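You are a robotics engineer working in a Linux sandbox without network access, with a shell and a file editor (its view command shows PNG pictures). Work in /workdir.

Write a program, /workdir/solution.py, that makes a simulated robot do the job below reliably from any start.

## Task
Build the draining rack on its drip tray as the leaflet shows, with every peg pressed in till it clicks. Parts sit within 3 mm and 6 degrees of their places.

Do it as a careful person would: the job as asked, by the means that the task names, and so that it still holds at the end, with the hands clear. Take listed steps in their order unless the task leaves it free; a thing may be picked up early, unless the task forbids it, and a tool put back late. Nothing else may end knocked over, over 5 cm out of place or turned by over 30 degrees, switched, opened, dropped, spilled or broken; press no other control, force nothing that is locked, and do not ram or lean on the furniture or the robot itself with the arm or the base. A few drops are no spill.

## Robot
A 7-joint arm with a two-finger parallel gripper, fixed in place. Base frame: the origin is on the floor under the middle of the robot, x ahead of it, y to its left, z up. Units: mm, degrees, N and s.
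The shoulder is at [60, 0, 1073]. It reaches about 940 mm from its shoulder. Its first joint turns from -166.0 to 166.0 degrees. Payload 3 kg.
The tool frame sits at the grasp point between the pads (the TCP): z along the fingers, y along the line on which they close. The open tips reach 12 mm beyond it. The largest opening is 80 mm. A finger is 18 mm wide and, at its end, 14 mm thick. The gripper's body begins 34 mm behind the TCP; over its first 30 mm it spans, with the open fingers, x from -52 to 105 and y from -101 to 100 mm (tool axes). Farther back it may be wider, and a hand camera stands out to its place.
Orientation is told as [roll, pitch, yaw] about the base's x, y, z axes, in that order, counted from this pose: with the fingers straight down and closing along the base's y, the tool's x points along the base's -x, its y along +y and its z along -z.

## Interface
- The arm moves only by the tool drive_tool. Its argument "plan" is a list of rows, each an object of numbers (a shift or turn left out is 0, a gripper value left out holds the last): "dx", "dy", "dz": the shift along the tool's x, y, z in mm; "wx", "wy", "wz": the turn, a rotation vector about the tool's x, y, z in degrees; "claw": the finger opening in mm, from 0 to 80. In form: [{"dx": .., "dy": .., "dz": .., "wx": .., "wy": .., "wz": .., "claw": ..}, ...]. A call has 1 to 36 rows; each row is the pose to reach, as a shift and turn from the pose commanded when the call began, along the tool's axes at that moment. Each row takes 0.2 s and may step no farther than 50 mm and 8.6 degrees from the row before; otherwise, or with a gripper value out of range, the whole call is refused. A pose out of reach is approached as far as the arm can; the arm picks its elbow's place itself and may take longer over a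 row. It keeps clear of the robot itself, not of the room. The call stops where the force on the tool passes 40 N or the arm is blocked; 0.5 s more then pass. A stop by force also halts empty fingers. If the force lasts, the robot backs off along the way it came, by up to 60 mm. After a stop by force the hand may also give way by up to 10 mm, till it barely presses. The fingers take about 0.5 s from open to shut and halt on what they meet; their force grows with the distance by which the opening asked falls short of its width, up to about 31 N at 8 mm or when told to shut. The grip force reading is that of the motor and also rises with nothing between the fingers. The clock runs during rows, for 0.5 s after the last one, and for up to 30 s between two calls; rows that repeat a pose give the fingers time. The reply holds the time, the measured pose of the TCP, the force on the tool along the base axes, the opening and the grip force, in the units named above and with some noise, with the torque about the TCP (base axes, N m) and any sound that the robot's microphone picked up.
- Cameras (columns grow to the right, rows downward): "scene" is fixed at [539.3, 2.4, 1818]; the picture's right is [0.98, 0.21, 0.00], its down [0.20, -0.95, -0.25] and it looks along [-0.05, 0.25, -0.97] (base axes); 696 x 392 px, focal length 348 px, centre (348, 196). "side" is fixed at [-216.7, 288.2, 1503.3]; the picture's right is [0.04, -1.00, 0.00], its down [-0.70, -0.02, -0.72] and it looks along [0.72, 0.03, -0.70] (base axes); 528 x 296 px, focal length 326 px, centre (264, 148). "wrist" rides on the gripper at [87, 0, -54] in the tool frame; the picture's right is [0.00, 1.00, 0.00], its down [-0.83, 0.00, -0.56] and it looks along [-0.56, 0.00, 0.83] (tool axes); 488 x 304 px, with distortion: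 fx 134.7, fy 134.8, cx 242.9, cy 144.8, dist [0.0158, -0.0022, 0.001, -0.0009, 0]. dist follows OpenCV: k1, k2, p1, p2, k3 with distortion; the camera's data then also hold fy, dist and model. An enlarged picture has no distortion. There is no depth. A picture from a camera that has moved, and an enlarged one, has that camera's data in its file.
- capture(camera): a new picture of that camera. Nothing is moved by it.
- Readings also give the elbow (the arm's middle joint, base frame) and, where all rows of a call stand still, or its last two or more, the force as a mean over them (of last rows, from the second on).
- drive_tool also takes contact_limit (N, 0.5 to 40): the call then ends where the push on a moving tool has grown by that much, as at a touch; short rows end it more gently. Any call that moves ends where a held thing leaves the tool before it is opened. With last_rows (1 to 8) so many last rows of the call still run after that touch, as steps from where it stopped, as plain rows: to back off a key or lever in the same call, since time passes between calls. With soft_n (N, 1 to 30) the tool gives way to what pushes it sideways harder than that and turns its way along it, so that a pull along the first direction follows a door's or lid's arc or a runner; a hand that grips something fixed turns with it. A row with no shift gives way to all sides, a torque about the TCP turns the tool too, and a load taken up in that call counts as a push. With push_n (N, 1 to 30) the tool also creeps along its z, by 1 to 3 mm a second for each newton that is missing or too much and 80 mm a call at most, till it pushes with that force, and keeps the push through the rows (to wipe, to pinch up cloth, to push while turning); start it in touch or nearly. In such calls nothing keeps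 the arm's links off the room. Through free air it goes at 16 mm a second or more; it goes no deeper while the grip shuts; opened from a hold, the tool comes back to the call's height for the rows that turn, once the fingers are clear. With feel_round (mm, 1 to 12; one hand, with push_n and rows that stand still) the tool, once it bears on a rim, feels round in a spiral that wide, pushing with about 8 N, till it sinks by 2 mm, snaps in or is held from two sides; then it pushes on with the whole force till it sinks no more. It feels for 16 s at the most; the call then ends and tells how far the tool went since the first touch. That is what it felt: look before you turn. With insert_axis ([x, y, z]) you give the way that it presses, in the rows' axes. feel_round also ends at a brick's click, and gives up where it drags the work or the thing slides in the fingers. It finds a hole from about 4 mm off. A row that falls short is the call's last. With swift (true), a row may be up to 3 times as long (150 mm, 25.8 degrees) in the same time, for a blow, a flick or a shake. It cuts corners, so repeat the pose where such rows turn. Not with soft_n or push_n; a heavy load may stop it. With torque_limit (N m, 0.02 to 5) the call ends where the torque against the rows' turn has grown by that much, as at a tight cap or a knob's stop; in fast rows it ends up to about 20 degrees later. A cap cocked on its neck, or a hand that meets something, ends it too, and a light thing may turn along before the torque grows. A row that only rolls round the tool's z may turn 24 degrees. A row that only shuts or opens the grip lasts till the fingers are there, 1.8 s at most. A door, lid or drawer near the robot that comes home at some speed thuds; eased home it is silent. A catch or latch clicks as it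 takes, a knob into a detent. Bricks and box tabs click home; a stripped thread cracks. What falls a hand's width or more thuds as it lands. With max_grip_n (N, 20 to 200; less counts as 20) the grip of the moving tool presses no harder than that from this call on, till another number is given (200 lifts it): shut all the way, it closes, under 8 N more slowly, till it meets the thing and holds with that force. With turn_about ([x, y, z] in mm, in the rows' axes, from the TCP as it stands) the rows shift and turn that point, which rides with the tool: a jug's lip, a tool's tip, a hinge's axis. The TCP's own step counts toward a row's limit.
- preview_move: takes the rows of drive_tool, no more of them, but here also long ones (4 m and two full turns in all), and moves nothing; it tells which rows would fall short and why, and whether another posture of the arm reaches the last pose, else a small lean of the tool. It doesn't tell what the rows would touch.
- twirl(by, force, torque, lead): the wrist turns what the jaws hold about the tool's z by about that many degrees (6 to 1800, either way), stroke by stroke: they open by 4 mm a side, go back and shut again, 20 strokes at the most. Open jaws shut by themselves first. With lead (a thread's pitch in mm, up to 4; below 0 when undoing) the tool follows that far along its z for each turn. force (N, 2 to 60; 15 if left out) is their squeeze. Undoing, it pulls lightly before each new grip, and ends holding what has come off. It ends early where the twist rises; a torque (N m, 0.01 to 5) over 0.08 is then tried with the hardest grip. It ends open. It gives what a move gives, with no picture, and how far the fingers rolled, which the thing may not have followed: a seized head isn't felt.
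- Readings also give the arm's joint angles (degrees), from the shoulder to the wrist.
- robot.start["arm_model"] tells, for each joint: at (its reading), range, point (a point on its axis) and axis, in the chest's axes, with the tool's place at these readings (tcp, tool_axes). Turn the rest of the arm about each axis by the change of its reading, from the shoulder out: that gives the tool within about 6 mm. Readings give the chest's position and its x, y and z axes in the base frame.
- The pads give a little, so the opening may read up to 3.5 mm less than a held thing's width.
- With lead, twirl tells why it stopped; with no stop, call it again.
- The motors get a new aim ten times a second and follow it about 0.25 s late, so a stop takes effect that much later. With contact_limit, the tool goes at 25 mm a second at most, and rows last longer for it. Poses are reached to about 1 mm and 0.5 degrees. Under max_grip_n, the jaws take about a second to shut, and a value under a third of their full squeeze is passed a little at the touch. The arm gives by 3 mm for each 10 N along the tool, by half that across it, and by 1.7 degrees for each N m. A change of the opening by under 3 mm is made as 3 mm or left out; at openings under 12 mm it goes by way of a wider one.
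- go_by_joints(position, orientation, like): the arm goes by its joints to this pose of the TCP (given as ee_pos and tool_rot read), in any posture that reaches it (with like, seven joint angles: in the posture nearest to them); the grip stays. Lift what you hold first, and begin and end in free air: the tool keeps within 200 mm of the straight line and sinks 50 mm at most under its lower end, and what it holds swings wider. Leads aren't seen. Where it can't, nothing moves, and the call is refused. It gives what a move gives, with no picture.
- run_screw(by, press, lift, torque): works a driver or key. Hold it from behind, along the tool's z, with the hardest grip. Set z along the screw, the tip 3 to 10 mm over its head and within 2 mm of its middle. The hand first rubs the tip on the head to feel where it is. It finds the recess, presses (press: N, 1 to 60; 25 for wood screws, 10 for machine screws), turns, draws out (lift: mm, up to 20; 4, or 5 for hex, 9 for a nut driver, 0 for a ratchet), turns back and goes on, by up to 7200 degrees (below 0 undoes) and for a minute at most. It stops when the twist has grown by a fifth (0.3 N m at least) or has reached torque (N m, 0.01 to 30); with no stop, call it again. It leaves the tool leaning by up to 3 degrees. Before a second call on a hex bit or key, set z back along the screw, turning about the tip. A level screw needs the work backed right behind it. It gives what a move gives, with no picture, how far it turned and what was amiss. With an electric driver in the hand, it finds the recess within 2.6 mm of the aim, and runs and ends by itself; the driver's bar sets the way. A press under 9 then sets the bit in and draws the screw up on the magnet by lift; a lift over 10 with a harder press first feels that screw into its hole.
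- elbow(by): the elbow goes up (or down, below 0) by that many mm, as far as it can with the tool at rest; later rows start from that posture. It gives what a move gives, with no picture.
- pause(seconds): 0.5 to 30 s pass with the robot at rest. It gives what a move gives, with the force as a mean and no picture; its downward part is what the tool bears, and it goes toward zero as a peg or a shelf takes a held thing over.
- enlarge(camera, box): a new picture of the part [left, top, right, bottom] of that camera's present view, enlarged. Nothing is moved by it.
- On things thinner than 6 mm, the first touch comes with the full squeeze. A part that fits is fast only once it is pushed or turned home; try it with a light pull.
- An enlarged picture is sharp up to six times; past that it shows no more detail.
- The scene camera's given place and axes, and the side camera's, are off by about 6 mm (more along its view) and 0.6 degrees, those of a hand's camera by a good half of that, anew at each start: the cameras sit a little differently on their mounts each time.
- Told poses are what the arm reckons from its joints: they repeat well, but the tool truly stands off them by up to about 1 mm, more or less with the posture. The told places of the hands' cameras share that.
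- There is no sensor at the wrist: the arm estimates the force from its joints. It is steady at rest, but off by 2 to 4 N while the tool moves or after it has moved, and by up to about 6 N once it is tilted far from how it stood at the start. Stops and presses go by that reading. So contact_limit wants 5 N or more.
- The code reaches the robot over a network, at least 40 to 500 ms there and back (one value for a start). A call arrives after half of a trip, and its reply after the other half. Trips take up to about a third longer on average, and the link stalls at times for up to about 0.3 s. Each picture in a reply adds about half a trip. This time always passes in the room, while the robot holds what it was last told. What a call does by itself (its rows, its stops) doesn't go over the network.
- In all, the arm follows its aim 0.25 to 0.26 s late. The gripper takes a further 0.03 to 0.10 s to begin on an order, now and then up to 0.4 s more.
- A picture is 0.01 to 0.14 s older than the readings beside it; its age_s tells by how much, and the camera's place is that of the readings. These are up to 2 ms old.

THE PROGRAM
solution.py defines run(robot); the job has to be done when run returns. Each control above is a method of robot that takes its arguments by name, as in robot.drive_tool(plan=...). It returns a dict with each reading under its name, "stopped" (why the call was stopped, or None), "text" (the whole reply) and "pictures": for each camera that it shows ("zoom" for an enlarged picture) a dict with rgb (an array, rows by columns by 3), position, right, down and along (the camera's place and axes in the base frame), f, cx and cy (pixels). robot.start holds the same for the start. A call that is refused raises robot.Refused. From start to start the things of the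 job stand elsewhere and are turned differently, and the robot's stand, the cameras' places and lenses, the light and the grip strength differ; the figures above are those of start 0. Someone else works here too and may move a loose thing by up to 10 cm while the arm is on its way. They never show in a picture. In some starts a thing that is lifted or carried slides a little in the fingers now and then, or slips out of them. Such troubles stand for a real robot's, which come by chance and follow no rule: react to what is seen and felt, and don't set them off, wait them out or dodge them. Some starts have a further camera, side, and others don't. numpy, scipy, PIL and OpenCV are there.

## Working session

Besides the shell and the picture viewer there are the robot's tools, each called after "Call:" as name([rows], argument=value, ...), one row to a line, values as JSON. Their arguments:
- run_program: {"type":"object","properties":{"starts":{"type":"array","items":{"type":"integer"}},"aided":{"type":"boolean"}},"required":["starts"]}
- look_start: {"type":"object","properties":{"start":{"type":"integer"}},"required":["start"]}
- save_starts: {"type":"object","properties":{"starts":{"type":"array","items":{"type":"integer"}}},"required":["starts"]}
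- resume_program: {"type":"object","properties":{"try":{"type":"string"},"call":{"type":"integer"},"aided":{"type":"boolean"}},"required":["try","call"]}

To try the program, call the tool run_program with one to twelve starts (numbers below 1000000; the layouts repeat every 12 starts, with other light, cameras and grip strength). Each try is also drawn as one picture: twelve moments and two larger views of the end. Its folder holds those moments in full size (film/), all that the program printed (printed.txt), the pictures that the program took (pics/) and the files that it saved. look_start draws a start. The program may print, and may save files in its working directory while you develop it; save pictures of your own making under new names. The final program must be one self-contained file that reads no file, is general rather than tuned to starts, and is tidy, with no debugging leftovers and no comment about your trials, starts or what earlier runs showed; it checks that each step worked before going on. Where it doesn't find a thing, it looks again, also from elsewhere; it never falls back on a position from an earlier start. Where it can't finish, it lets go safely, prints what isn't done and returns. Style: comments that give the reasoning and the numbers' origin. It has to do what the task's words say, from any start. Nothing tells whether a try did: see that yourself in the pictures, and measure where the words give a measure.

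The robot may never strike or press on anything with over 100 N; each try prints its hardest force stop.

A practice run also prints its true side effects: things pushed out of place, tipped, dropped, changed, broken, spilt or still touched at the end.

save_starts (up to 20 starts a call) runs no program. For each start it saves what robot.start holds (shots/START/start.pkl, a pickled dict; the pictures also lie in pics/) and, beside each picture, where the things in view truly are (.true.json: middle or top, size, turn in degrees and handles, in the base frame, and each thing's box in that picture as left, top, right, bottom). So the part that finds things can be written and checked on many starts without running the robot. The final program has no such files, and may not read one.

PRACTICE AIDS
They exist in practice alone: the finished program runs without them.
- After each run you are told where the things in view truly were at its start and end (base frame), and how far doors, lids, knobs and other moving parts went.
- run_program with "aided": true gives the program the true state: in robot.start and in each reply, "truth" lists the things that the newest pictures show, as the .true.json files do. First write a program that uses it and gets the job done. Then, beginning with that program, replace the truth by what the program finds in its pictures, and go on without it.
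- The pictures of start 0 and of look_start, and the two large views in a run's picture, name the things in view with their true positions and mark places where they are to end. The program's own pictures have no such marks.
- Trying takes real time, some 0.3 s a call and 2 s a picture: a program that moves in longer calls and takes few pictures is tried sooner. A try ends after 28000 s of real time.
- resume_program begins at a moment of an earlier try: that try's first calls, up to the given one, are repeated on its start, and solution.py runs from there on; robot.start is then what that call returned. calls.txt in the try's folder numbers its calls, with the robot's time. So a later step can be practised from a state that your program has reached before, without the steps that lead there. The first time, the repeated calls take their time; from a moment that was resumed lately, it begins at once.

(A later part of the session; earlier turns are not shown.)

```bash
cd /workdir; ls runs; wc -l src/*.py dev/*.py; cat dev/build.sh
```

```text
002_start1
003_start0
004_start4
005_start10
006_start10
007_start10
008_start0
008_start1
008_start10
008_start11
008_start2
008_start3
008_start4
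008_start5
008_start6
008_start7
008_start8
008_start9
009_start10
011_start10
   293 src/p1_geometry.py
   127 src/p2_arm.py
   209 src/p3_plan.py
   403 src/p4_vision.py
   390 src/p5_job.py
    51 dev/base.py
    40 dev/col.py
    43 dev/exp1.py
    29 dev/g2.py
    42 dev/g3.py
    12 dev/g4.py
    28 dev/g5.py
    17 dev/g6.py
    95 dev/geo.py
    11 dev/kin_test.py
    41 dev/lib.py
    13 dev/mont.py
    13 dev/montage.py
     9 dev/pick.py
    18 dev/rect.py
    11 dev/t1.py
    11 dev/t2.py
    12 dev/t_cal.py
    24 dev/t_find.py
     7 dev/t_like.py
    18 dev/t_plan.py
    78 dev/tail.py
     9 dev/truths.py
  2054 total
#!/bin/sh
# build.sh [final]
cd /workdir; cat src/p[0-9]_*.py > solution.py; [ "$1" = final ] || cat dev/tail.py >> solution.py; python3 -m py_compile solution.py && wc -l solution.py
```

```bash
cd /workdir; cut -c1-200 runs/011_start10/log.txt | head -150
```

```text
  1     0 match 0.74 [496.4 298.3 750. ] [  0.   0. -45.]
  4     4 match 0.89 [495.  299.7 758. ] [  0.   0. -45.]
 21    25 calib [499.5 301.1 751.9] -44.84 s0.97 [ 2.8 -1.4  6.5] [-0.2 -0.6 -0.3] [210. 205. 193.]
 35    40 cands pot [('0.67', [479, -29, 36]), ('0.35', [-197, -240, 20]), ('0.26', [-55, -150, 20]), ('0.24', [-66, -240, 20])]
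 40    45   see pot True [478.6 -30.1  37.9] up[0.0, 0.0, 1.0] s0.82 n1025 c0.77 ERR[ 0.6  1.2 -0.2] tilt 0/0 v001_pot
 40    45 cands divider [('0.73', [396, -161, 48]), ('0.55', [389, -160, 54]), ('0.34', [427, -162, 20]), ('0.28', [408, -163, 18])]
 45    51   see divider True [ 396.  -161.    46.8] up[-0.0, 0.0, 1.0] s0.83 n380 c0.86 ERR[ 1.8  0.7 -0.3] tilt 0/0 v002_divider
 45    51 cands rail [('0.85', [-270, -14, 6]), ('0.82', [-326, -14, 5]), ('0.81', [-326, -14, 5]), ('0.76', [-269, -14, 7])]
 50    61   see rail True [-270.1  -14.2    5.9] up[0.0, 0.0, 1.0] s0.89 n1348 c0.86 ERR[ 1.   0.5 -0.2] tilt 0/0 v003_rail
 50    61 cands rail [('0.82', [-326, -14, 5]), ('0.81', [-326, -14, 5]), ('0.74', [-324, -14, 8]), ('0.74', [-323, -15, 8])]
 54    68   see rail True [-325.1  -14.4    6. ] up[0.0, 0.0, 1.0] s0.95 n1384 c0.87 ERR[ 0.9  0.1 -0.1] tilt 0/0 v004_rail
 54    68 cands bearer [('0.76', [-215, -35, 6]), ('0.75', [-160, -34, 6]), ('0.75', [-160, -34, 5]), ('0.72', [-160, -35, 5])]
 59    76   see bearer True [-215.3  -34.8    5.8] up[-0.0, 0.0, 1.0] s0.91 n1048 c0.76 ERR[ 0.4  0.2 -0.3] tilt 0/0 v005_bearer
 59    76 cands bearer [('0.75', [-160, -34, 6]), ('0.75', [-160, -34, 5]), ('0.74', [-160, -34, 6]), ('0.72', [-160, -35, 5])]
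 63    84   see bearer True [-160.4  -34.9    5.5] up[-0.0, 0.0, 1.0] s0.92 n1041 c0.78 ERR[ 0.2  0.4 -0.7] tilt 0/0 v006_bearer
 67    86   see bearer True [-215.3  -34.8    5.3] up[0.0, 0.0, 1.0] s0.90 n1046 c0.76 ERR[ 0.3  0.3 -0.9] tilt 0/0 v007_bearer
 68    86 PLAN bearer lean 0>0 grip [-0.  0.  8.] open 44 FINAL [92.  0. 13.] up[0.0, 0.0, 1.0]
 81   102   hold d [ 0.6 -0.2 -0.1] [-0.  -0.2  0.1] ['0.94', '0.92'] n 478 w 19.7 ERR[ 0.2 -0.  -0.3] tilt 0/0 v008_hold
 85   105        ['contact_limit'] z 772.5 F [0.4, 0.3, 1.8] w 19.7 ['TOUCH']
 92   114   see bearer True [92.   0.3 12.2] up[-0.0, -0.01, 1.0] s0.82 n1111 c0.72 ERR[ 0.9  0.4 -0.9] tilt 0/0 v009_bearer
 97   118   see bearer True [-160.2  -35.     5.7] up[-0.0, 0.0, 1.0] s0.92 n1036 c0.76 ERR[ 0.3  0.3 -0.4] tilt 0/0 v010_bearer
 98   118 PLAN bearer lean 0>0 grip [-0.  0.  8.] open 44 FINAL [-92.   0.  13.] up[0.0, 0.0, 1.0]
110   129   hold d [-0.6 -0.3  0.1] [-0.1  0.  -0.4] ['0.94', '0.91'] n 462 w 19.6 ERR[0.5 0.  0. ] tilt 0/0 v011_hold
114   132        ['contact_limit'] z 780.4 F [-0.8, -1.2, 2.5] w 19.6 ['TOUCH']
115   133        ['push_n', 'feel_round', 'insert_axis'] z 773.2 F [0.1, -0.6, 2.3] w 19.4 ['the tool went since the first touch: [-0.5, -0.9, -5.6]', 'stopped in row 5: it sank and bears again, or is
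122   142   see bearer True [-92.3  -0.2  11.2] up[0.0, -0.0, 1.0] s0.91 n1125 c0.65 ERR[ 1.   1.  -1.9] tilt 0/0 v012_bearer
127   146   see rail True [-270.2  -14.3    5.6] up[0.0, 0.0, 1.0] s0.90 n1342 c0.90 ERR[ 0.8  0.5 -0.5] tilt 0/0 v013_rail
128   146 PLAN rail lean 0>0 grip [-0.  0.  8.] open 44 FINAL [ 0.  42.5 25. ] up[0.0, 0.0, 1.0]
140   160   hold d [ 0.6  0.9 -0.4] [ 0.2 -0.1  0.1] ['0.99', '1.00'] n 471 w 19.7 ERR[ 0.9  0.6 -0.1] tilt 0/0 v014_hold
144   163        ['contact_limit'] z 784.1 F [0.1, 0.4, 2.6] w 19.7 ['TOUCH']
151   173   see rail True [-0.4 43.1 24.2] up[0.0, 0.01, 1.0] s0.99 n2282 c0.80 ERR[ 1.6  0.9 -0.9] tilt 1/0 v015_rail
156   178   see rail True [-325.   -14.6    5.8] up[0.0, 0.0, 1.0] s0.94 n1366 c0.86 ERR[ 0.7 -0.1 -0.3] tilt 0/0 v016_rail
157   178 PLAN rail lean 0>0 grip [-0.  0.  8.] open 44 FINAL [  0.  -42.5  25. ] up[0.0, 0.0, 1.0]
170   193   hold d [ 0.5  0.9 -0.1] [ 0.2 -0.1  0.1] ['1.00', '1.00'] n 472 w 19.7 ERR[ 0.4  0.8 -0.1] tilt 0/0 v017_hold
174   196        ['contact_limit'] z 784.3 F [-0.4, 0.0, 2.1] w 19.7 ['TOUCH']
181   206   see rail True [ -0.4 -41.3  22. ] up[-0.01, 0.0, 1.0] s0.94 n2280 c0.83 ERR[ 1.1  2.1 -3.1] tilt 1/0 v018_rail
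181   206 TROUBLE ('it is not seen in its place',) [-54.5 -30.9 201.3] up[-0.01, -0.0, -1.0] [65.2, 0.7, -25.2, 137.0, 0.2, 42.1, 6.5] ['0.94']
186   210   see rail True [  0.1 -42.1  24.2] up[0.0, 0.01, 1.0] s1.00 n2325 c0.85 ERR[ 0.9  1.2 -0.9] tilt 0/0 v019_rail
187   210 PLAN rail lean 0>0 grip [-0.  0.  8.] open 44 FINAL [  0.  -42.5  25. ] up[0.0, 0.0, 1.0]
199   224   hold d [-0.1  0.9 -0.8] [0.2 0.3 0.1] ['1.00', '1.00'] n 465 w 19.7 ERR[ 0.8  0.5 -0.8] tilt 0/0 v020_hold
203   226        ['contact_limit'] z 783.7 F [-0.9, 0.3, 2.8] w 19.7 ['TOUCH']
210   237   see rail True [ -0.3 -41.8  24.6] up[0.0, 0.01, 1.0] s0.99 n2298 c0.85 ERR[ 0.8  0.7 -0.5] tilt 0/0 v021_rail
215   241   see plate peg True [ 279.4 -126.    32.9] up[0.0, 0.0, 1.0] s0.85 n210 c0.62 ERR[ 0.8  0.7 -0.2] tilt 0/0 v022_platepeg
216   241 PLAN plate peg lean 0>0 grip [ 0.  0. 30.] open 36 FINAL [-63.4  43.   62.2] up[0.0, 0.0, 1.0]
229   257   hold d [-0.4 -0.  -0.1] [ 0.  -0.3 -0. ] ['0.99', '0.98'] n 103 w 11.0 ERR[ 0.7  0.9 -0.7] tilt 1/1 v023_hold
233   259        ['contact_limit'] z 849.2 F [1.2, 0.0, 0.3] w 11.0 ['TOUCH']
235   262        [] z 848.4 F [-1.2, -2.0, 10.4] w 11.0 []
236   263        [] z 846.3 F [-0.7, 0.0, 8.3] w 11.0 []
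237   264        [] z 843.5 F [-0.7, -1.4, 12.0] w 11.0 ['heard: snap']
238   264        [] z 843.6 F [0.2, 1.2, 6.3] w 11.0 []
245   272   see plate peg True [-63.3  43.8  61.8] up[-0.0, -0.01, 1.0] s0.97 n176 c0.54 ERR[ 0.5  0.8 -1.3] tilt 0/1 v024_platepeg
250   277   see plate peg True [ 329.8 -125.8   32.8] up[0.0, 0.0, 1.0] s0.81 n210 c0.65 ERR[ 1.6  0.4 -0.3] tilt 0/0 v025_platepeg
251   277 PLAN plate peg lean 0>0 grip [-0. -0. 30.] open 36 FINAL [-21.4  43.   62.2] up[0.0, 0.0, 1.0]
265   293   hold d [-0.2  0.1  0.1] [ 0.  -0.2  0. ] ['0.96', '0.95'] n 105 w 11.2 ERR[ 0.7  0.4 -0.2] tilt 0/1 v026_hold
268   295        ['contact_limit'] z 849.3 F [0.8, 0.2, 1.9] w 11.2 ['TOUCH']
270   297        [] z 849.0 F [-0.3, -1.2, 11.0] w 11.2 []
271   298        [] z 844.5 F [0.4, -1.0, 9.6] w 11.2 ['heard: snap']
279   307   see plate peg True [-21.3  43.5  61.9] up[0.0, -0.0, 1.0] s0.95 n173 c0.51 ERR[ 1.   1.  -1.2] tilt 0/0 v027_platepeg
284   311   see plate peg True [279.9 -70.7  32.7] up[0.0, 0.0, 1.0] s0.84 n209 c0.61 ERR[ 1.1  0.6 -0.4] tilt 0/0 v028_platepeg
285   311 PLAN plate peg lean 0>0 grip [-0. -0. 30.] open 36 FINAL [20.6 43.1 62.2] up[0.0, 0.0, 1.0]
299   326   hold d [ 0.5 -0.   0.9] [0.  0.1 0. ] ['0.94', '0.94'] n 106 w 11.0 ERR[ 0.9  1.2 -0.5] tilt 0/0 v029_hold
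303   329        ['contact_limit'] z 850.3 F [0.6, -0.3, 0.7] w 11.0 ['TOUCH']
305   331        [] z 849.7 F [-1.7, -1.9, 10.8] w 11.0 []
306   332        [] z 847.3 F [0.2, -0.9, 10.2] w 11.0 []
307   333        [] z 844.6 F [-0.2, -0.7, 12.2] w 11.0 ['heard: snap']
308   334        [] z 844.6 F [0.7, -0.2, 8.0] w 11.0 []
315   341   see plate peg True [21.1 43.2 61.7] up[-0.0, -0.01, 1.0] s0.94 n171 c0.51 ERR[ 0.9  0.9 -1.4] tilt 0/1 v030_platepeg
320   346   see plate peg True [329.9 -70.8  32.9] up[0.0, 0.0, 1.0] s0.83 n210 c0.66 ERR[ 1.5  0.2 -0.2] tilt 0/0 v031_platepeg
321   346 PLAN plate peg lean 0>0 grip [-0. -0. 30.] open 36 FINAL [62.6 43.2 62.2] up[0.0, 0.0, 1.0]
335   361   hold d [ 0.2 -0.   0.4] [ 0.1 -0.   0. ] ['0.96', '0.94'] n 105 w 11.2 ERR[ 0.3  0.3 -0.3] tilt 0/0 v032_hold
339   363        ['contact_limit'] z 849.7 F [-0.1, 1.8, -0.5] w 11.3 ['TOUCH']
341   366        [] z 849.1 F [-2.7, -0.1, 9.9] w 11.2 []
342   367        [] z 847.0 F [-1.5, 0.7, 8.1] w 11.2 []
343   367        [] z 844.2 F [-2.8, 0.7, 12.5] w 11.2 ['heard: snap']
352   376   see plate peg True [63.2 43.6 61.5] up[-0.0, -0.01, 1.0] s0.93 n173 c0.49 ERR[ 1.1  0.5 -1.6] tilt 0/1 v033_platepeg
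357   380   see plate peg True [279.8 -15.6  32.9] up[0.0, 0.0, 1.0] s0.85 n209 c0.62 ERR[ 0.9  0.7 -0.2] tilt 0/0 v034_platepeg
358   380 PLAN plate peg lean 0>0 grip [ 0.  0. 30.] open 36 FINAL [-63.3 -42.2  62.6] up[0.0, 0.0, 1.0]
371   394   hold d [ 0.1 -0.2 -0.1] [ 0.1  0.1 -0. ] ['0.94', '0.84'] n 105 w 11.2 ERR[ 0.4  0.3 -0.5] tilt 0/1 v035_hold
375   397        ['contact_limit'] z 849.9 F [-0.6, 0.4, 1.7] w 11.2 ['TOUCH']
377   399        [] z 848.6 F [-3.0, -1.4, 11.6] w 11.0 []
378   400        [] z 845.0 F [-0.9, -0.4, 8.9] w 11.0 ['heard: snap']
386   408   see plate peg True [-63.5 -41.5  62.6] up[0.0, 0.0, 1.0] s0.97 n174 c0.51 ERR[ 1.2  0.5 -1.5] tilt 0/0 v036_platepeg
391   413   see plate peg True [330.3 -15.8  32.8] up[0.0, 0.0, 1.0] s0.84 n209 c0.66 ERR[ 1.6  0.  -0.3] tilt 0/0 v037_platepeg
392   413 PLAN plate peg lean 0>0 grip [-0. -0. 30.] open 36 FINAL [-21.3 -41.9  62.6] up[0.0, 0.0, 1.0]
406   428   hold d [-0.  -0.   0.8] [ 0.1 -0.3 -0. ] ['0.95', '0.81'] n 105 w 11.0 ERR[ 1.2  0.3 -0.5] tilt 0/0 v038_hold
410   431        ['contact_limit'] z 849.9 F [-1.4, 0.0, 0.6] w 11.0 ['TOUCH']
411   433        [] z 849.6 F [-1.9, -0.4, 8.3] w 11.0 []
412   434        [] z 848.9 F [-2.7, -0.9, 12.5] w 11.0 []
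413   434        [] z 844.6 F [-2.0, 1.1, 8.9] w 11.0 ['heard: snap']
414   435        [] z 844.6 F [-0.9, 0.6, 6.2] w 11.0 []
421   443   see plate peg True [-20.9 -41.2  62.2] up[-0.0, -0.0, 1.0] s0.97 n173 c0.53 ERR[ 0.7  0.6 -0.9] tilt 0/0 v039_platepeg
426   447   see plate peg True [280.   39.2  32.9] up[0.0, 0.0, 1.0] s0.85 n211 c0.63 ERR[ 0.7  0.5 -0.2] tilt 0/0 v040_platepeg
427   447 PLAN plate peg lean 10>10 grip [ 0. -0. 30.] open 36 FINAL [ 20.7 -41.7  62.6] up[0.0, 0.0, 1.0]
441   463   hold d [ 0.3 -0.3  0.4] [ 0.1  0.1 -0. ] ['0.92', '0.78'] n 113 w 11.0 ERR[ 0.5  1.  -1.1] tilt 0/0 v041_hold
445   466        ['contact_limit'] z 850.4 F [0.2, 0.8, 2.1] w 11.0 ['TOUCH']
446   467        [] z 849.3 F [-0.9, 0.7, 7.8] w 11.0 []
447   468        [] z 848.8 F [-1.9, 0.2, 12.9] w 11.0 []
448   469        [] z 844.9 F [-1.6, 0.7, 9.9] w 11.0 ['heard: snap']
456   478   see plate peg True [ 21.  -41.2  62.2] up[-0.01, 0.0, 1.0] s0.96 n173 c0.50 ERR[ 1.4  0.1 -0.9] tilt 0/1 v042_platepeg
461   483   see plate peg True [330.   39.   32.8] up[0.0, 0.0, 1.0] s0.87 n210 c0.65 ERR[ 1.   1.  -0.3] tilt 0/0 v043_platepeg
462   483 PLAN plate peg lean 20>20 grip [-0. -0. 30.] open 36 FINAL [ 62.7 -41.4  62.6] up[0.0, 0.0, 1.0]
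476   501   hold d [-0.9 -0.2 -0.1] [ 0.  -0.6 -0. ] ['1.00', '0.93'] n 126 w 11.0 ERR[-0.4 -0.6 -0.3] tilt 1/0 v044_hold
480   504        ['contact_limit'] z 849.9 F [-0.2, 2.2, 3.2] w 11.0 ['TOUCH']
481   506        [] z 848.7 F [-0.9, 2.5, 7.3] w 11.0 []
482   507        [] z 848.5 F [-2.0, 2.9, 13.1] w 11.0 []
483   507        [] z 844.2 F [-2.1, 2.8, 10.9] w 11.0 ['heard: snap']
484   508        [] z 844.1 F [-0.7, 1.6, 7.2] w 11.0 []
491   517   see plate peg True [ 62.9 -40.8  62.6] up[-0.01, -0.0, 1.0] s0.96 n174 c0.49 ERR[ 0.3  0.8 -0.5] tilt 0/1 v045_platepeg
497   524   see pot True [478.8 -30.4  37.9] up[0.0, 0.0, 1.0] s0.86 n1011 c0.77 ERR[ 0.6  1.  -0.2] tilt 0/0 v046_pot
498   524 PLAN pot lean 0>0 grip [-0. -0. 28.] open 79 FINAL [173.  45.  45.] up[0.0, 0.0, 1.0]
511   538   hold d [-0.6  0.5  0.5] [ 0.5  0.2 -0. ] ['0.86', '0.86'] n 564 w 54.1 ERR[ 0.6  0.4 -0.2] tilt 1/1 v047_hold
515   541        ['contact_limit'] z 825.1 F [-1.0, 0.8, 1.8] w 54.1 ['TOUCH']
522   550   see pot True [173.7  43.9  45. ] up[0.01, 0.01, 1.0] s0.90 n1015 c0.73 ERR[ 0.6  0.7 -0.1] tilt 0/0 v048_pot
528   558   see divider True [ 395.9 -161.2   46.9] up[-0.0, 0.0, 1.0] s0.83 n387 c0.86 ERR[ 1.6  0.7 -0.2] tilt 0/0 v049_divider
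529   558 PLAN divider lean 0>0 grip [-0. -0. 47.] open 38 FINAL [173.7  43.9  58. ] up[0.0, 0.0, 1.0]
542   572   hold d [-0.4  0.   0.5] [ 0.2 -0.5 -0.5] ['0.98', '1.00'] n 153 w 13.1 ERR[ 1.1  1.4 -0.3] tilt 0/0 v050_hold
546   575        ['contact_limit'] z 857.3 F [0.0, 1.1, 1.7] w 13.1 ['TOUCH']
553   585   see divider True [174.8  43.6  57.2] up[-0.0, -0.0, 1.0] s0.99 n138 c0.32 ERR[ 1.2  0.8 -0.9] tilt 0/0 v051_divider
557   588   see tall peg True [280.3  94.3  57.9] up[0.0, 0.0, 1.0] s0.87 n279 c0.73 ERR[ 0.8  0.3 -0.2] tilt 0/0 v052_tallpeg
558   588 PLAN tall peg lean 0>0 grip [ 0.  0. 52.] open 41 FINAL [150. -55.  65.] up[0.0, 0.0, 1.0]
572   603   hold d [ 0.1 -0.1  0.4] [ 0.1 -0.   0. ] ['0.94', '0.95'] n 156 w 16.2 ERR[ 0.7 -0.1 -1.1] tilt 0/1 v053_hold
576   606        ['contact_limit'] z 874.4 F [0.5, 1.2, 3.7] w 16.2 ['TOUCH']
577   608        [] z 873.7 F [-0.1, 1.1, 8.1] w 16.2 []
578   608        [] z 872.2 F [-1.0, 0.7, 12.2] w 16.2 []
579   609        [] z 868.1 F [-0.6, 1.5, 10.7] w 16.2 ['heard: snap']
587   617   see tall peg True [150.1 -54.9  64.1] up[-0.0, -0.01, 1.0] s0.95 n279 c0.74 ERR[ 1.2  0.4 -1. ] tilt 0/1 v054_tallpeg
592   621   see tall peg True [330.4  94.1  58.1] up[0.0, 0.0, 1.0] s0.84 n281 c0.73 ERR[ 1.2  0.8 -0. ] tilt 0/0 v055_tallpeg
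593   621 PLAN tall peg lean 0>0 grip [ 0.  0. 52.] open 41 FINAL [198. -55.  65.] up[0.0, 0.0, 1.0]
607   635   hold d [0.  0.2 1.5] [-0.1 -0.5 -0.1] ['0.86', '0.97'] n 155 w 16.2 ERR[ 0.9  0.4 -1.2] tilt 0/0 v056_hold
611   638        ['contact_limit'] z 875.5 F [1.5, -0.4, 1.7] w 16.2 ['TOUCH']
612   640        [] z 874.9 F [0.5, -0.5, 6.1] w 16.2 []
613   640        [] z 873.8 F [0.2, 0.1, 9.7] w 16.2 []
614   641        [] z 872.6 F [-0.2, 0.1, 14.1] w 16.2 []
615   642        [] z 868.8 F [-0.4, 0.0, 14.0] w 16.2 ['heard: snap']
624   651   see tall peg True [198.1 -54.5  64.1] up[-0.0, -0.01, 1.0] s0.95 n283 c0.74 ERR[ 1.6  0.7 -1. ] tilt 1/1 v057_tallpeg
626   654 END real 303 s, cpu 50 s
```

```bash
cd /workdir; cat src/p1_geometry.py src/p2_arm.py
```

```text
"""Builds the draining rack on its drip tray, in the order of the leaflet.

The tray is found in the scene camera; everything else is measured with the wrist camera, by fitting
the outlines of models to enlarged pictures. Each part is looked at afresh before it is taken, again
in the fingers before it goes in, and once more in its place. A part that can't be taken in a way that
also seats it (it lies on its side, or is far off) is first put down in a better pose.

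Units are mm, degrees and N. Poses are 4 x 4 matrices in the base frame unless said otherwise.
"""
import itertools
from dataclasses import dataclass
from functools import cached_property

import cv2
import numpy as np
from scipy.linalg import block_diag
from scipy.ndimage import gaussian_filter1d
from scipy.spatial import ConvexHull
from scipy.spatial.transform import Rotation

inv = np.linalg.inv
norm = np.linalg.norm
X, Y, Z = np.eye(3)


class Trouble(Exception):
    """A step went wrong, but may be tried again."""


# ---------------------------------------------------------------------------------------------- poses

def pose(shift=(0, 0, 0), turn=(0, 0, 0)):
    """The pose, or stack of poses, with this shift and this rotation vector."""
    shift, turn = np.broadcast_arrays(np.asarray(shift, float), np.asarray(turn, float))
    T = np.zeros(shift.shape[:-1] + (4, 4))
    rotation = Rotation.from_rotvec(np.radians(turn).reshape(-1, 3)).as_matrix()
    T[..., :3, :3] = rotation.reshape(shift.shape[:-1] + (3, 3))
    T[..., :3, 3] = shift
    T[..., 3, 3] = 1
    return T


def frame(axes, origin):
    """The pose with these x, y and z axes."""
    T = pose(origin)
    T[:3, :3] = np.transpose(axes)
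    return T


def about(axis, angles):
    return pose(turn=np.multiply.outer(angles, axis))


def turn_of(T):
    return Rotation.from_matrix(T[..., :3, :3]).as_rotvec(degrees=True)


def apply(T, points):
    return points @ np.swapaxes(T[..., :3, :3], -1, -2) + T[..., None, :3, 3]


def raised(T, height):
    return pose(np.multiply.outer(height, Z)) @ T


def nudged(T, step):
    """T shifted by step[:3] and turned about its own origin by step[3:], both in the outer axes."""
    moved = pose(turn=step[..., 3:]) @ T
    moved[..., :3, 3] = T[..., :3, 3] + step[..., :3]
    return moved


def angle(a, b):
    """The angle between unit vectors."""
    return np.degrees(np.arccos(np.clip(np.sum(a * b, -1), -1, 1)))


def swing(a, b):
    """The smallest rotation vector that takes the unit vector a to b."""
    axis = np.cross(a, b)
    return axis / (norm(axis, axis=-1, keepdims=True) + 1e-12) * angle(a, b)[..., None]


DOWN = about(Y, 180)  # the tool at roll, pitch and yaw 0


# --------------------------------------------------------------------------------------------- shapes

def prism(profile, half_width):
    return np.array([(x, y, z) for x, z in profile for y in (-half_width, half_width)], float)


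def block(xs, ys, zs):
    return np.array(list(itertools.product(xs, ys, zs)), float)


def lathe(profile, x=0, y=0):
    """A round body from (radius, height) pairs; with 36 sides it is true to 0.4 % of the radius."""
    a = np.radians(np.arange(0, 360, 10))
    return np.vstack([np.c_[x + r * np.cos(a), y + r * np.sin(a), np.full(len(a), z)] for r, z in profile])


class Shape:
    """A body of convex pieces with their colours. Marks are flat outlines on it: (corners, facing, colour)."""

    def __init__(self, pieces, colours=None, marks=()):
        self.pieces, self.marks = pieces, marks
        self.colours = colours if isinstance(colours, list) else [colours] * len(pieces)
        self.planes = [np.unique(ConvexHull(p).equations.round(6), axis=0) for p in pieces]
        self.skins = {}

    def lowest(self, T):
        return apply(T, np.vstack(self.pieces))[..., 2].min(-1)

    def distance(self, points):
        """About how far the points are outside the body (inside: below 0)."""
        return np.min([(points @ p[:, :3].T + p[:, 3]).max(-1) for p in self.planes], axis=0)

    def skin(self, step):
        """Points all over the surface, about a step apart."""
        if step not in self.skins:
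            points = []
            for piece, planes in zip(self.pieces, self.planes):
                ticks = [np.linspace(a, b, int(np.ceil((b - a) / step)) + 1)
                         for a, b in zip(piece.min(0), piece.max(0))]
                grid = np.stack(np.meshgrid(*ticks), -1).reshape(-1, 3)
                gaps = grid @ planes[:, :3].T + planes[:, 3]
                gap, normal = gaps.max(1), planes[gaps.argmax(1), :3]
                points.append((grid - gap[:, None] * normal)[abs(gap) < 0.6 * step])
            points = np.vstack(points)
            self.skins[step] = points[abs(self.distance(points)) < 0.3]
        return self.skins[step]


# All sizes below were measured by fitting these models to close pictures from many sides.

def notched_bar(half_length, notch, side):
    """The pieces of a 20 x 26 bar with two notches, 21.4 wide and 7 deep, above (side 1) or below."""
    a, b, end = notch - 10.7, notch + 10.7, half_length
    outer = [(b, 6), (b, 11), (b + 2, 13), (end, 13), (end, 6)]
    middle = [(-a, 6), (-a, 11), (2 - a, 13), (a - 2, 13), (a, 11), (a, 6)]
    pieces = [block((-end, end), (-10, 10), (-13, 6)), prism(middle, 10),
              prism(outer, 10), prism(outer, 10) * (-1, 1, 1)]
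    return [piece * (1, 1, side) for piece in pieces]


def bar_creases(half_length, notch, side):
    """The outlines of such a bar's flat face and of the three lands opposite, and its long side edges."""
    lands = [(-half_length, -notch - 12.7), (12.7 - notch, notch - 12.7), (notch + 12.7, half_length)]
    faces = [(xs, side) for xs in lands] + [((-half_length, half_length), -side)]
    return ([(block(xs, (-10, 10), (13 * up,)), up * Z, None) for xs, up in faces]
            + [(block(xs, (10 * y,), (13 * up,)), y * Y, None) for xs, up in faces for y in (-1, 1)])


SEAT_U, NOTCH_V, HOLES = 92, 42.5, (-63, -21, 21, 63)
RING, SOCKETS = (173, 45), ((150, -55), (198, -55))

# Parts have their origin in their middle and z up as they stand in the rack.
BEARER_SHAPE = Shape(notched_bar(80, NOTCH_V, 1), "red wood", bar_creases(80, NOTCH_V, 1))
RAIL_SHAPE = Shape(notched_bar(112, SEAT_U, -1), "pale wood",
                   bar_creases(112, SEAT_U, -1) + [(lathe([(6.3, 13)], x), Z, None) for x in HOLES])
PEG_SHAPE = Shape([lathe([(4, -40), (6, -38), (6, 38), (4, 40)])], "pale wood")
TALL_PEG_SHAPE = Shape([lathe([(4, -65), (6, -63), (6, 40)]), lathe([(6, 40), (8.5, 44), (8.5, 58), (5.8, 65)])],
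                       ["pale wood", "green"])
# The pot's wall mirrors what is round it; only its mouth has a colour of its own.
POT_SHAPE = Shape([lathe([(27.5, -45), (27.5, 45)])], None,
                  [(lathe([(25, 45)]), Z, "dark"), (lathe([(27.5, 45)]), Z, None)])
POT_MOUTH = Shape([lathe([(23, 43), (23, 45)])], "dark")
DIVIDER_SHAPE = Shape([lathe([(24, -54), (24, -49)]),
                       block((-22, 22), (-1.5, 1.5), (-49, 30)), block((-1.5, 1.5), (-22, 22), (-49, 30)),
                       lathe([(7, 30), (7, 51.6), (4.6, 54)])], "green")


def tray_fittings():
    """The green brackets, ring and sockets on the tray."""
    def stop(gap, u, v, yaw):
        profile = [(gap, 0), (gap + 5, 0), (gap + 5, 10), (gap + 2, 10), (gap, 7)]
        return apply(pose((u, v, 0), yaw * Z), prism(profile, 7))

    pieces = [lathe([(32, 0), (32, 11.7)], *RING)]
    pieces += [lathe([(11, 0), (11, 18), (10, 19)], *socket) for socket in SOCKETS]
    for u, side in itertools.product((-SEAT_U, SEAT_U), (-1, 1)):
        pieces += [stop(10.65, u, 68 * side, 0), stop(10.65, u, 68 * side, 180), stop(80.7, u, 0, 90 * side)]
    return Shape(pieces, "green")


# The tray's frame: the origin on its floor under the rack's middle, u (x) toward the ring's end and
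# v (y) toward the ring's side. Tray and peg holder are fixed to one board. Areas are (u range, v range).
FITTINGS = tray_fittings()
TRAY_AREA, RIM_Z = ((-115, 225), (-100, 100)), 7.5
BOARD_AREA, BOARD_Z = ((-375, 485), (-185, 149)), -7
TABLE_Z = -22
HOLDER_U, HOLDER_PLATE_V, HOLDER_TALL_V = (280, 330), (-125, -70, -15, 40), 95
HOLDER = Shape([block((u - 14, u + 14), (-147, 117), (BOARD_Z, BOARD_Z + 20)) for u in HOLDER_U])

# The gripper in the tool frame: body, box on its back, camera, camera stalk and flange.
HAND = Shape([block((-22, 22), (-101, 101), (-100, -34)), block((-52, -20), (-20, 20), (-90, -35)),
              block((68, 108), (-18, 18), (-80, -35)),
              prism([(68, -60), (100, -80), (48, -150), (20, -130)], 12), lathe([(48, -160), (48, -100)])])
FINGER = Shape([block((-9, 9), (0, 14), (-8, 12)),
                np.vstack([block((-9, 9), (0, 14), (-8,)), block((-10, 10), (0, 26), (-20, -36))])])


def both_fingers(points, opening):
    """Points of one finger, given from its pad's face, on both fingers at this opening (or openings)."""
    one = points + np.multiply.outer(opening, Y / 2)[..., None, :]
    return np.concatenate([one, one * (1, -1, 1)], -2)


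# ---------------------------------------------------------------------------------------- kinds of parts

def spread(points, count):
    """So many of the points, each as far as can be from the ones before."""
    chosen, gaps = [], norm(points - points.mean(0), axis=1)
    for _ in range(count):
        chosen.append(points[gaps.argmax()])
        gaps = np.minimum(gaps, norm(points - chosen[-1], axis=1))
    return np.array(chosen)


@dataclass
class Kind:
    name: str
    shape: Shape
    symmetries: np.ndarray  # turns that leave the part looking the same
    rests: list             # (turn from upright, cost of putting it down so or None) for each way it can lie
    holds: list             # (tool in the part's frame, width between the pads, cost)
    entry: float            # how far below the mouth of its seat it ends
    clicks: bool = False
    is_round: bool = False
    telltale: Shape = None  # what to search for by colour, if not the whole shape

    @cached_property
    def probes(self):
        """For each colour: points where the part shows it, and points 8 mm off the part, where it doesn't."""
        shape, rng, probes = self.telltale or self.shape, np.random.default_rng(0), []
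        for colour in dict.fromkeys(shape.colours):
            on = Shape([p for p, c in zip(shape.pieces, shape.colours) if c == colour]).skin(2)
            off = on + rng.normal(0, 7, on.shape)
            off = off[abs(shape.distance(off) - 8) < 2]
            probes.append((colour, spread(on, 40), spread(off, 40)))
        return probes

    @cached_property
    def grips(self):
        """Holds that keep the part off the hand: poses (hold, symmetry, 4, 4), widths and costs."""
        tools, widths, costs = (np.array(column) for column in zip(*self.holds))
        skin = self.shape.skin(4)
        skin = skin[::max(1, len(skin) // 600)]
        fits = np.array([HAND.distance(apply(inv(tool), skin)).min() > 3 for tool in tools])
        return self.symmetries @ tools[fits, None], widths[fits], costs[fits]


def bar_holds(along):
    """Across either pair of faces, from any side, at several places, leans and depths."""
    holds = []
    for roll, x, sink, lean, flip in itertools.product(
            (0, 90, 180), along, (10, 5, 0, -3, -8), (-60, -45, -30, -15, 0, 15, 30, 45, 60), (0, 180)):
        height, width = (20, 26) if roll == 90 else (26, 20)
        if sink < 0 and (lean or abs(x) > 20):
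            continue  # the very tips of the pads hold a bar only near its middle
        tool = about(X, roll) @ pose((x, 0, height / 2 - sink), lean * Y) @ about(Z, flip) @ DOWN
        holds.append((tool, width, abs(x) / 40 + {10: 0.1, 5: 0, 0: 0.6, -3: 1.2, -8: 6}[sink]))
    return holds


def round_holds(width, heights, spins=(0,), short=0):
    """Across a round part, at (height, cost) pairs along it, at any lean, so far short of its axis."""
    leans = (0, 10, 20, 30, 40, 50, 60, 75, 90, 105, 120, 135, 150, 180)
    return [(about(Z, spin) @ pose((side * short, 0, z), side * lean * Y) @ DOWN, width, cost)
            for (z, cost), spin, lean, side in itertools.product(heights, spins, leans, (1, -1))
            if side == 1 or lean % 180]


ANY_TURN, QUARTER_TURNS, HALF_TURNS = (about(Z, np.arange(0, 360, step)) for step in (15, 90, 180))
UPRIGHT, LYING, UPSIDE_DOWN = pose(), about(Y, 90), about(X, 180)
BAR_RESTS = [(UPRIGHT, 0), (about(X, 90), 0), (UPSIDE_DOWN, None), (about(Y, 90), 1)]

BEARER = Kind("bearer", BEARER_SHAPE, HALF_TURNS, BAR_RESTS, bar_holds((-65, -20, 0, 20, 65)), 10)
RAIL = Kind("rail", RAIL_SHAPE, HALF_TURNS, BAR_RESTS, bar_holds((-72, -42, -20, 0, 20, 42, 72)), 14)
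PEG = Kind("plate peg", PEG_SHAPE, np.vstack([ANY_TURN, ANY_TURN @ UPSIDE_DOWN]),
           [(UPRIGHT, 1), (LYING, 0)], round_holds(12, [(30, 0), (35, 0.5), (15, 1), (0, 2)]),
           15, clicks=True, is_round=True)
TALL_PEG = Kind("tall peg", TALL_PEG_SHAPE, ANY_TURN,
                [(UPRIGHT, 3), (about(Y, 88.8), 0)], round_holds(17, [(52, 0)]) + round_holds(12, [(20, 1)]),
                19, clicks=True, is_round=True)
POT = Kind("pot", POT_SHAPE, ANY_TURN, [(UPRIGHT, 0), (LYING, 2), (UPSIDE_DOWN, None)],
           round_holds(55, [(28, 0), (36, 0.4), (0, 1), (-30, 2)]) + round_holds(55, [(36, 1.2)], short=5),
           12, is_round=True, telltale=POT_MOUTH)
# A lying divider rests on its disc and on two fins, with the knob 5.5 degrees down.
DIVIDER = Kind("divider", DIVIDER_SHAPE, QUARTER_TURNS,
               [(UPRIGHT, 0), (about(Y, 95.5) @ about(Z, 45), 0)],
               round_holds(14, [(47, 0)], range(0, 90, 15)), 86)


# ------------------------------------------------------------------------------------------------ arm

class Arm:
    """The robot's controls in terms of poses, and what the arm can reach."""

    def __init__(self, robot):
        self.robot, self.state = robot, robot.start
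        model = robot.start["arm_model"]
        chest = frame(robot.start["chest axes"], robot.start["chest position"])
        self.zero, self.limits = np.array(model["at"]), np.array(model["range"])
        self.axes = np.array(model["axis"]) @ chest[:3, :3].T
        self.pivots = apply(chest, np.array(model["point"]))
        self.tool = chest @ frame(model["tool_axes"], model["tcp"])
        self.shoulder = self.pivots[0]
        self.holding = self.clicked = False

    @property
    def pose(self):
        rotation = Rotation.from_euler("xyz", self.state["tool_rot"], degrees=True)
        return pose(self.state["ee_pos"], rotation.as_rotvec(degrees=True)) @ DOWN

    @property
    def width(self):
        return self.state["width"]

    @property
    def push(self):
        """How hard the tool presses down."""
        return self.state["wrist_force"][2]

    def bearing(self, points):
        offset = points - self.shoulder
        return np.degrees(np.arctan2(offset[..., 1], offset[..., 0]))

    def forward(self, joints):
        """The tool's poses, and each joint's axis and pivot, for a stack of joint angles."""
        T, axes, pivots = pose(np.zeros((len(joints), 3))), [], []
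        for axis, pivot, change in zip(self.axes, self.pivots, (joints - self.zero).T):
            axes.append(T[:, :3, :3] @ axis)
            pivots.append(T[:, :3, :3] @ pivot + T[:, :3, 3])
            T = T @ pose(pivot) @ about(axis, change) @ pose(-pivot)
        return T @ self.tool, np.stack(axes, 1), np.stack(pivots, 1)

    @staticmethod
    def lean_and_yaw(T, near):
        """The tool's turn as a lean from straight down after a yaw, which is taken close to near."""
        lean = swing(-Z, T[..., :3, 2])
        yaw = turn_of(pose(turn=-lean) @ T @ DOWN)[..., 2]
        return lean, near + (yaw - near + 180) % 360 - 180

    def solve(self, T):
        """Joint angles with the elbow up for a stack of poses, their strain (inf: out of reach), pivots."""
        bearing = self.bearing(T[:, :3, 3] - 250 * T[:, :3, 2])
        middle = self.limits[6].mean()
        joints = np.tile([0.0, 15, 0, 95, 0, 70, 0], (len(T), 1))
        joints[:, 0], joints[:, 6] = bearing, bearing - self.lean_and_yaw(T, bearing - middle)[1]
        mobility = np.array([1, 1, 0.05, 1, 1, 1, 1])  # the arm itself hardly swings its elbow aside
        for _ in range(14):  # damped Newton steps, in which 300 mm count as much as a radian
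            now, axes, pivots = self.forward(joints)
            error = np.c_[(T - now)[:, :3, 3] / 300, np.radians(turn_of(T @ inv(now)))]
            jacobian = np.concatenate([np.cross(axes, now[:, None, :3, 3] - pivots) / 300, axes], 2)
            weighted = jacobian * mobility[:, None]
            normal = np.swapaxes(jacobian, 1, 2) @ weighted + 0.002 * np.eye(6)
            step = np.degrees(weighted @ np.linalg.solve(normal, error[..., None]))[..., 0]
            joints += step * np.minimum(1, 25 / (abs(step).max(1, keepdims=True) + 1e-9))
        joints[:, 6] = middle + (joints[:, 6] - middle + 180) % 360 - 180
        limits = self.limits.copy()
        limits[3, 0] = 24  # about here the arm is stretched straight
        spare = np.minimum(joints - limits[:, 0], limits[:, 1] - joints).min(1)
        reached = (norm(error, axis=1) < 0.005) & (spare > 10)
        return joints, np.where(reached, np.maximum(0, 30 - spare) / 10, np.inf), pivots

    def path(self, goal, stride=45, turn=8):
        """Poses on the straight way to the goal, a row apart. The wrist turns the way its range allows."""
        start = self.pose
        here, there = self.state["joint angles"], self.solve(goal[None])[0][0]
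        lean0, yaw0 = self.lean_and_yaw(start, here[0] + here[2] - here[6])
        small = norm(turn_of(goal @ inv(start))) < 10
        lean1, yaw1 = self.lean_and_yaw(goal, yaw0 if small else there[0] + there[2] - there[6])
        shift = (goal - start)[:3, 3]
        rows = int(max(norm(shift) / stride, (abs(yaw1 - yaw0) + norm(lean1 - lean0)) / turn)) + 1
        t = np.linspace(0, 1, rows + 1)[1:, None]
        yaws = about(Z, yaw0 + t[:, 0] * (yaw1 - yaw0))
        return pose(start[:3, 3] + t * shift, lean0 + t * (lean1 - lean0)) @ yaws @ DOWN

    def drive(self, steps, claw=None, **options):
        """One call with rows given as poses in the tool's frame."""
        rows = [dict(zip(("dx", "dy", "dz", "wx", "wy", "wz"), map(float, (*step[:3, 3], *turn_of(step)))))
                for step in steps]
        if claw is not None:
            rows = [dict(row, claw=float(claw)) for row in rows]
        self.state = self.robot.drive_tool(plan=rows, **options)
        heard = [line for line in self.state["text"].splitlines() if line.startswith("heard")]
        self.clicked |= any(word in line for line in heard for word in ("snap", "click"))
        if self.holding and self.width < 6:  # the thinnest part is 12 wide
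            self.holding = False
            raise Trouble("it slipped out of the fingers")

    def go(self, goal, claw=None):
        """Goes straight through free air; a held part is spared jolts."""
        poses = self.path(goal, 30, 6) if self.holding else self.path(goal)
        # 20 rows turn by less than 180 degrees, so their rotation vectors can't be mistaken.
        for part in np.array_split(poses, -(-len(poses) // 20)):
            self.drive(inv(self.pose) @ part, claw)
            if self.state["stopped"] or norm((self.pose - part[-1])[:3, 3]) > 20:
                raise Trouble("the arm did not get there")

    def settle(self, goal):
        """Rows count from the commanded pose, not the reached one, so what is left is taken out."""
        for _ in range(3):
            left = inv(self.pose) @ goal
            if norm(left[:3, 3]) < 0.3 and norm(turn_of(left)) < 0.2:
                break
            self.go(goal)

    def slide(self, shift, limit=None, stride=10):
        """A slow straight move, which ends at a touch of limit N. Tells whether it touched."""
        rows = min(36, int(norm(shift) / stride) + 1)
        steps = np.linspace(0, 1, rows + 1)[1:, None] * (self.pose[:3, :3].T @ shift)
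        self.drive(pose(steps), **({"contact_limit": limit} if limit else {}))
        return bool(self.state["stopped"])

    def grip(self, opening):
        self.holding = False
        self.drive([pose()] * 2, opening)
```

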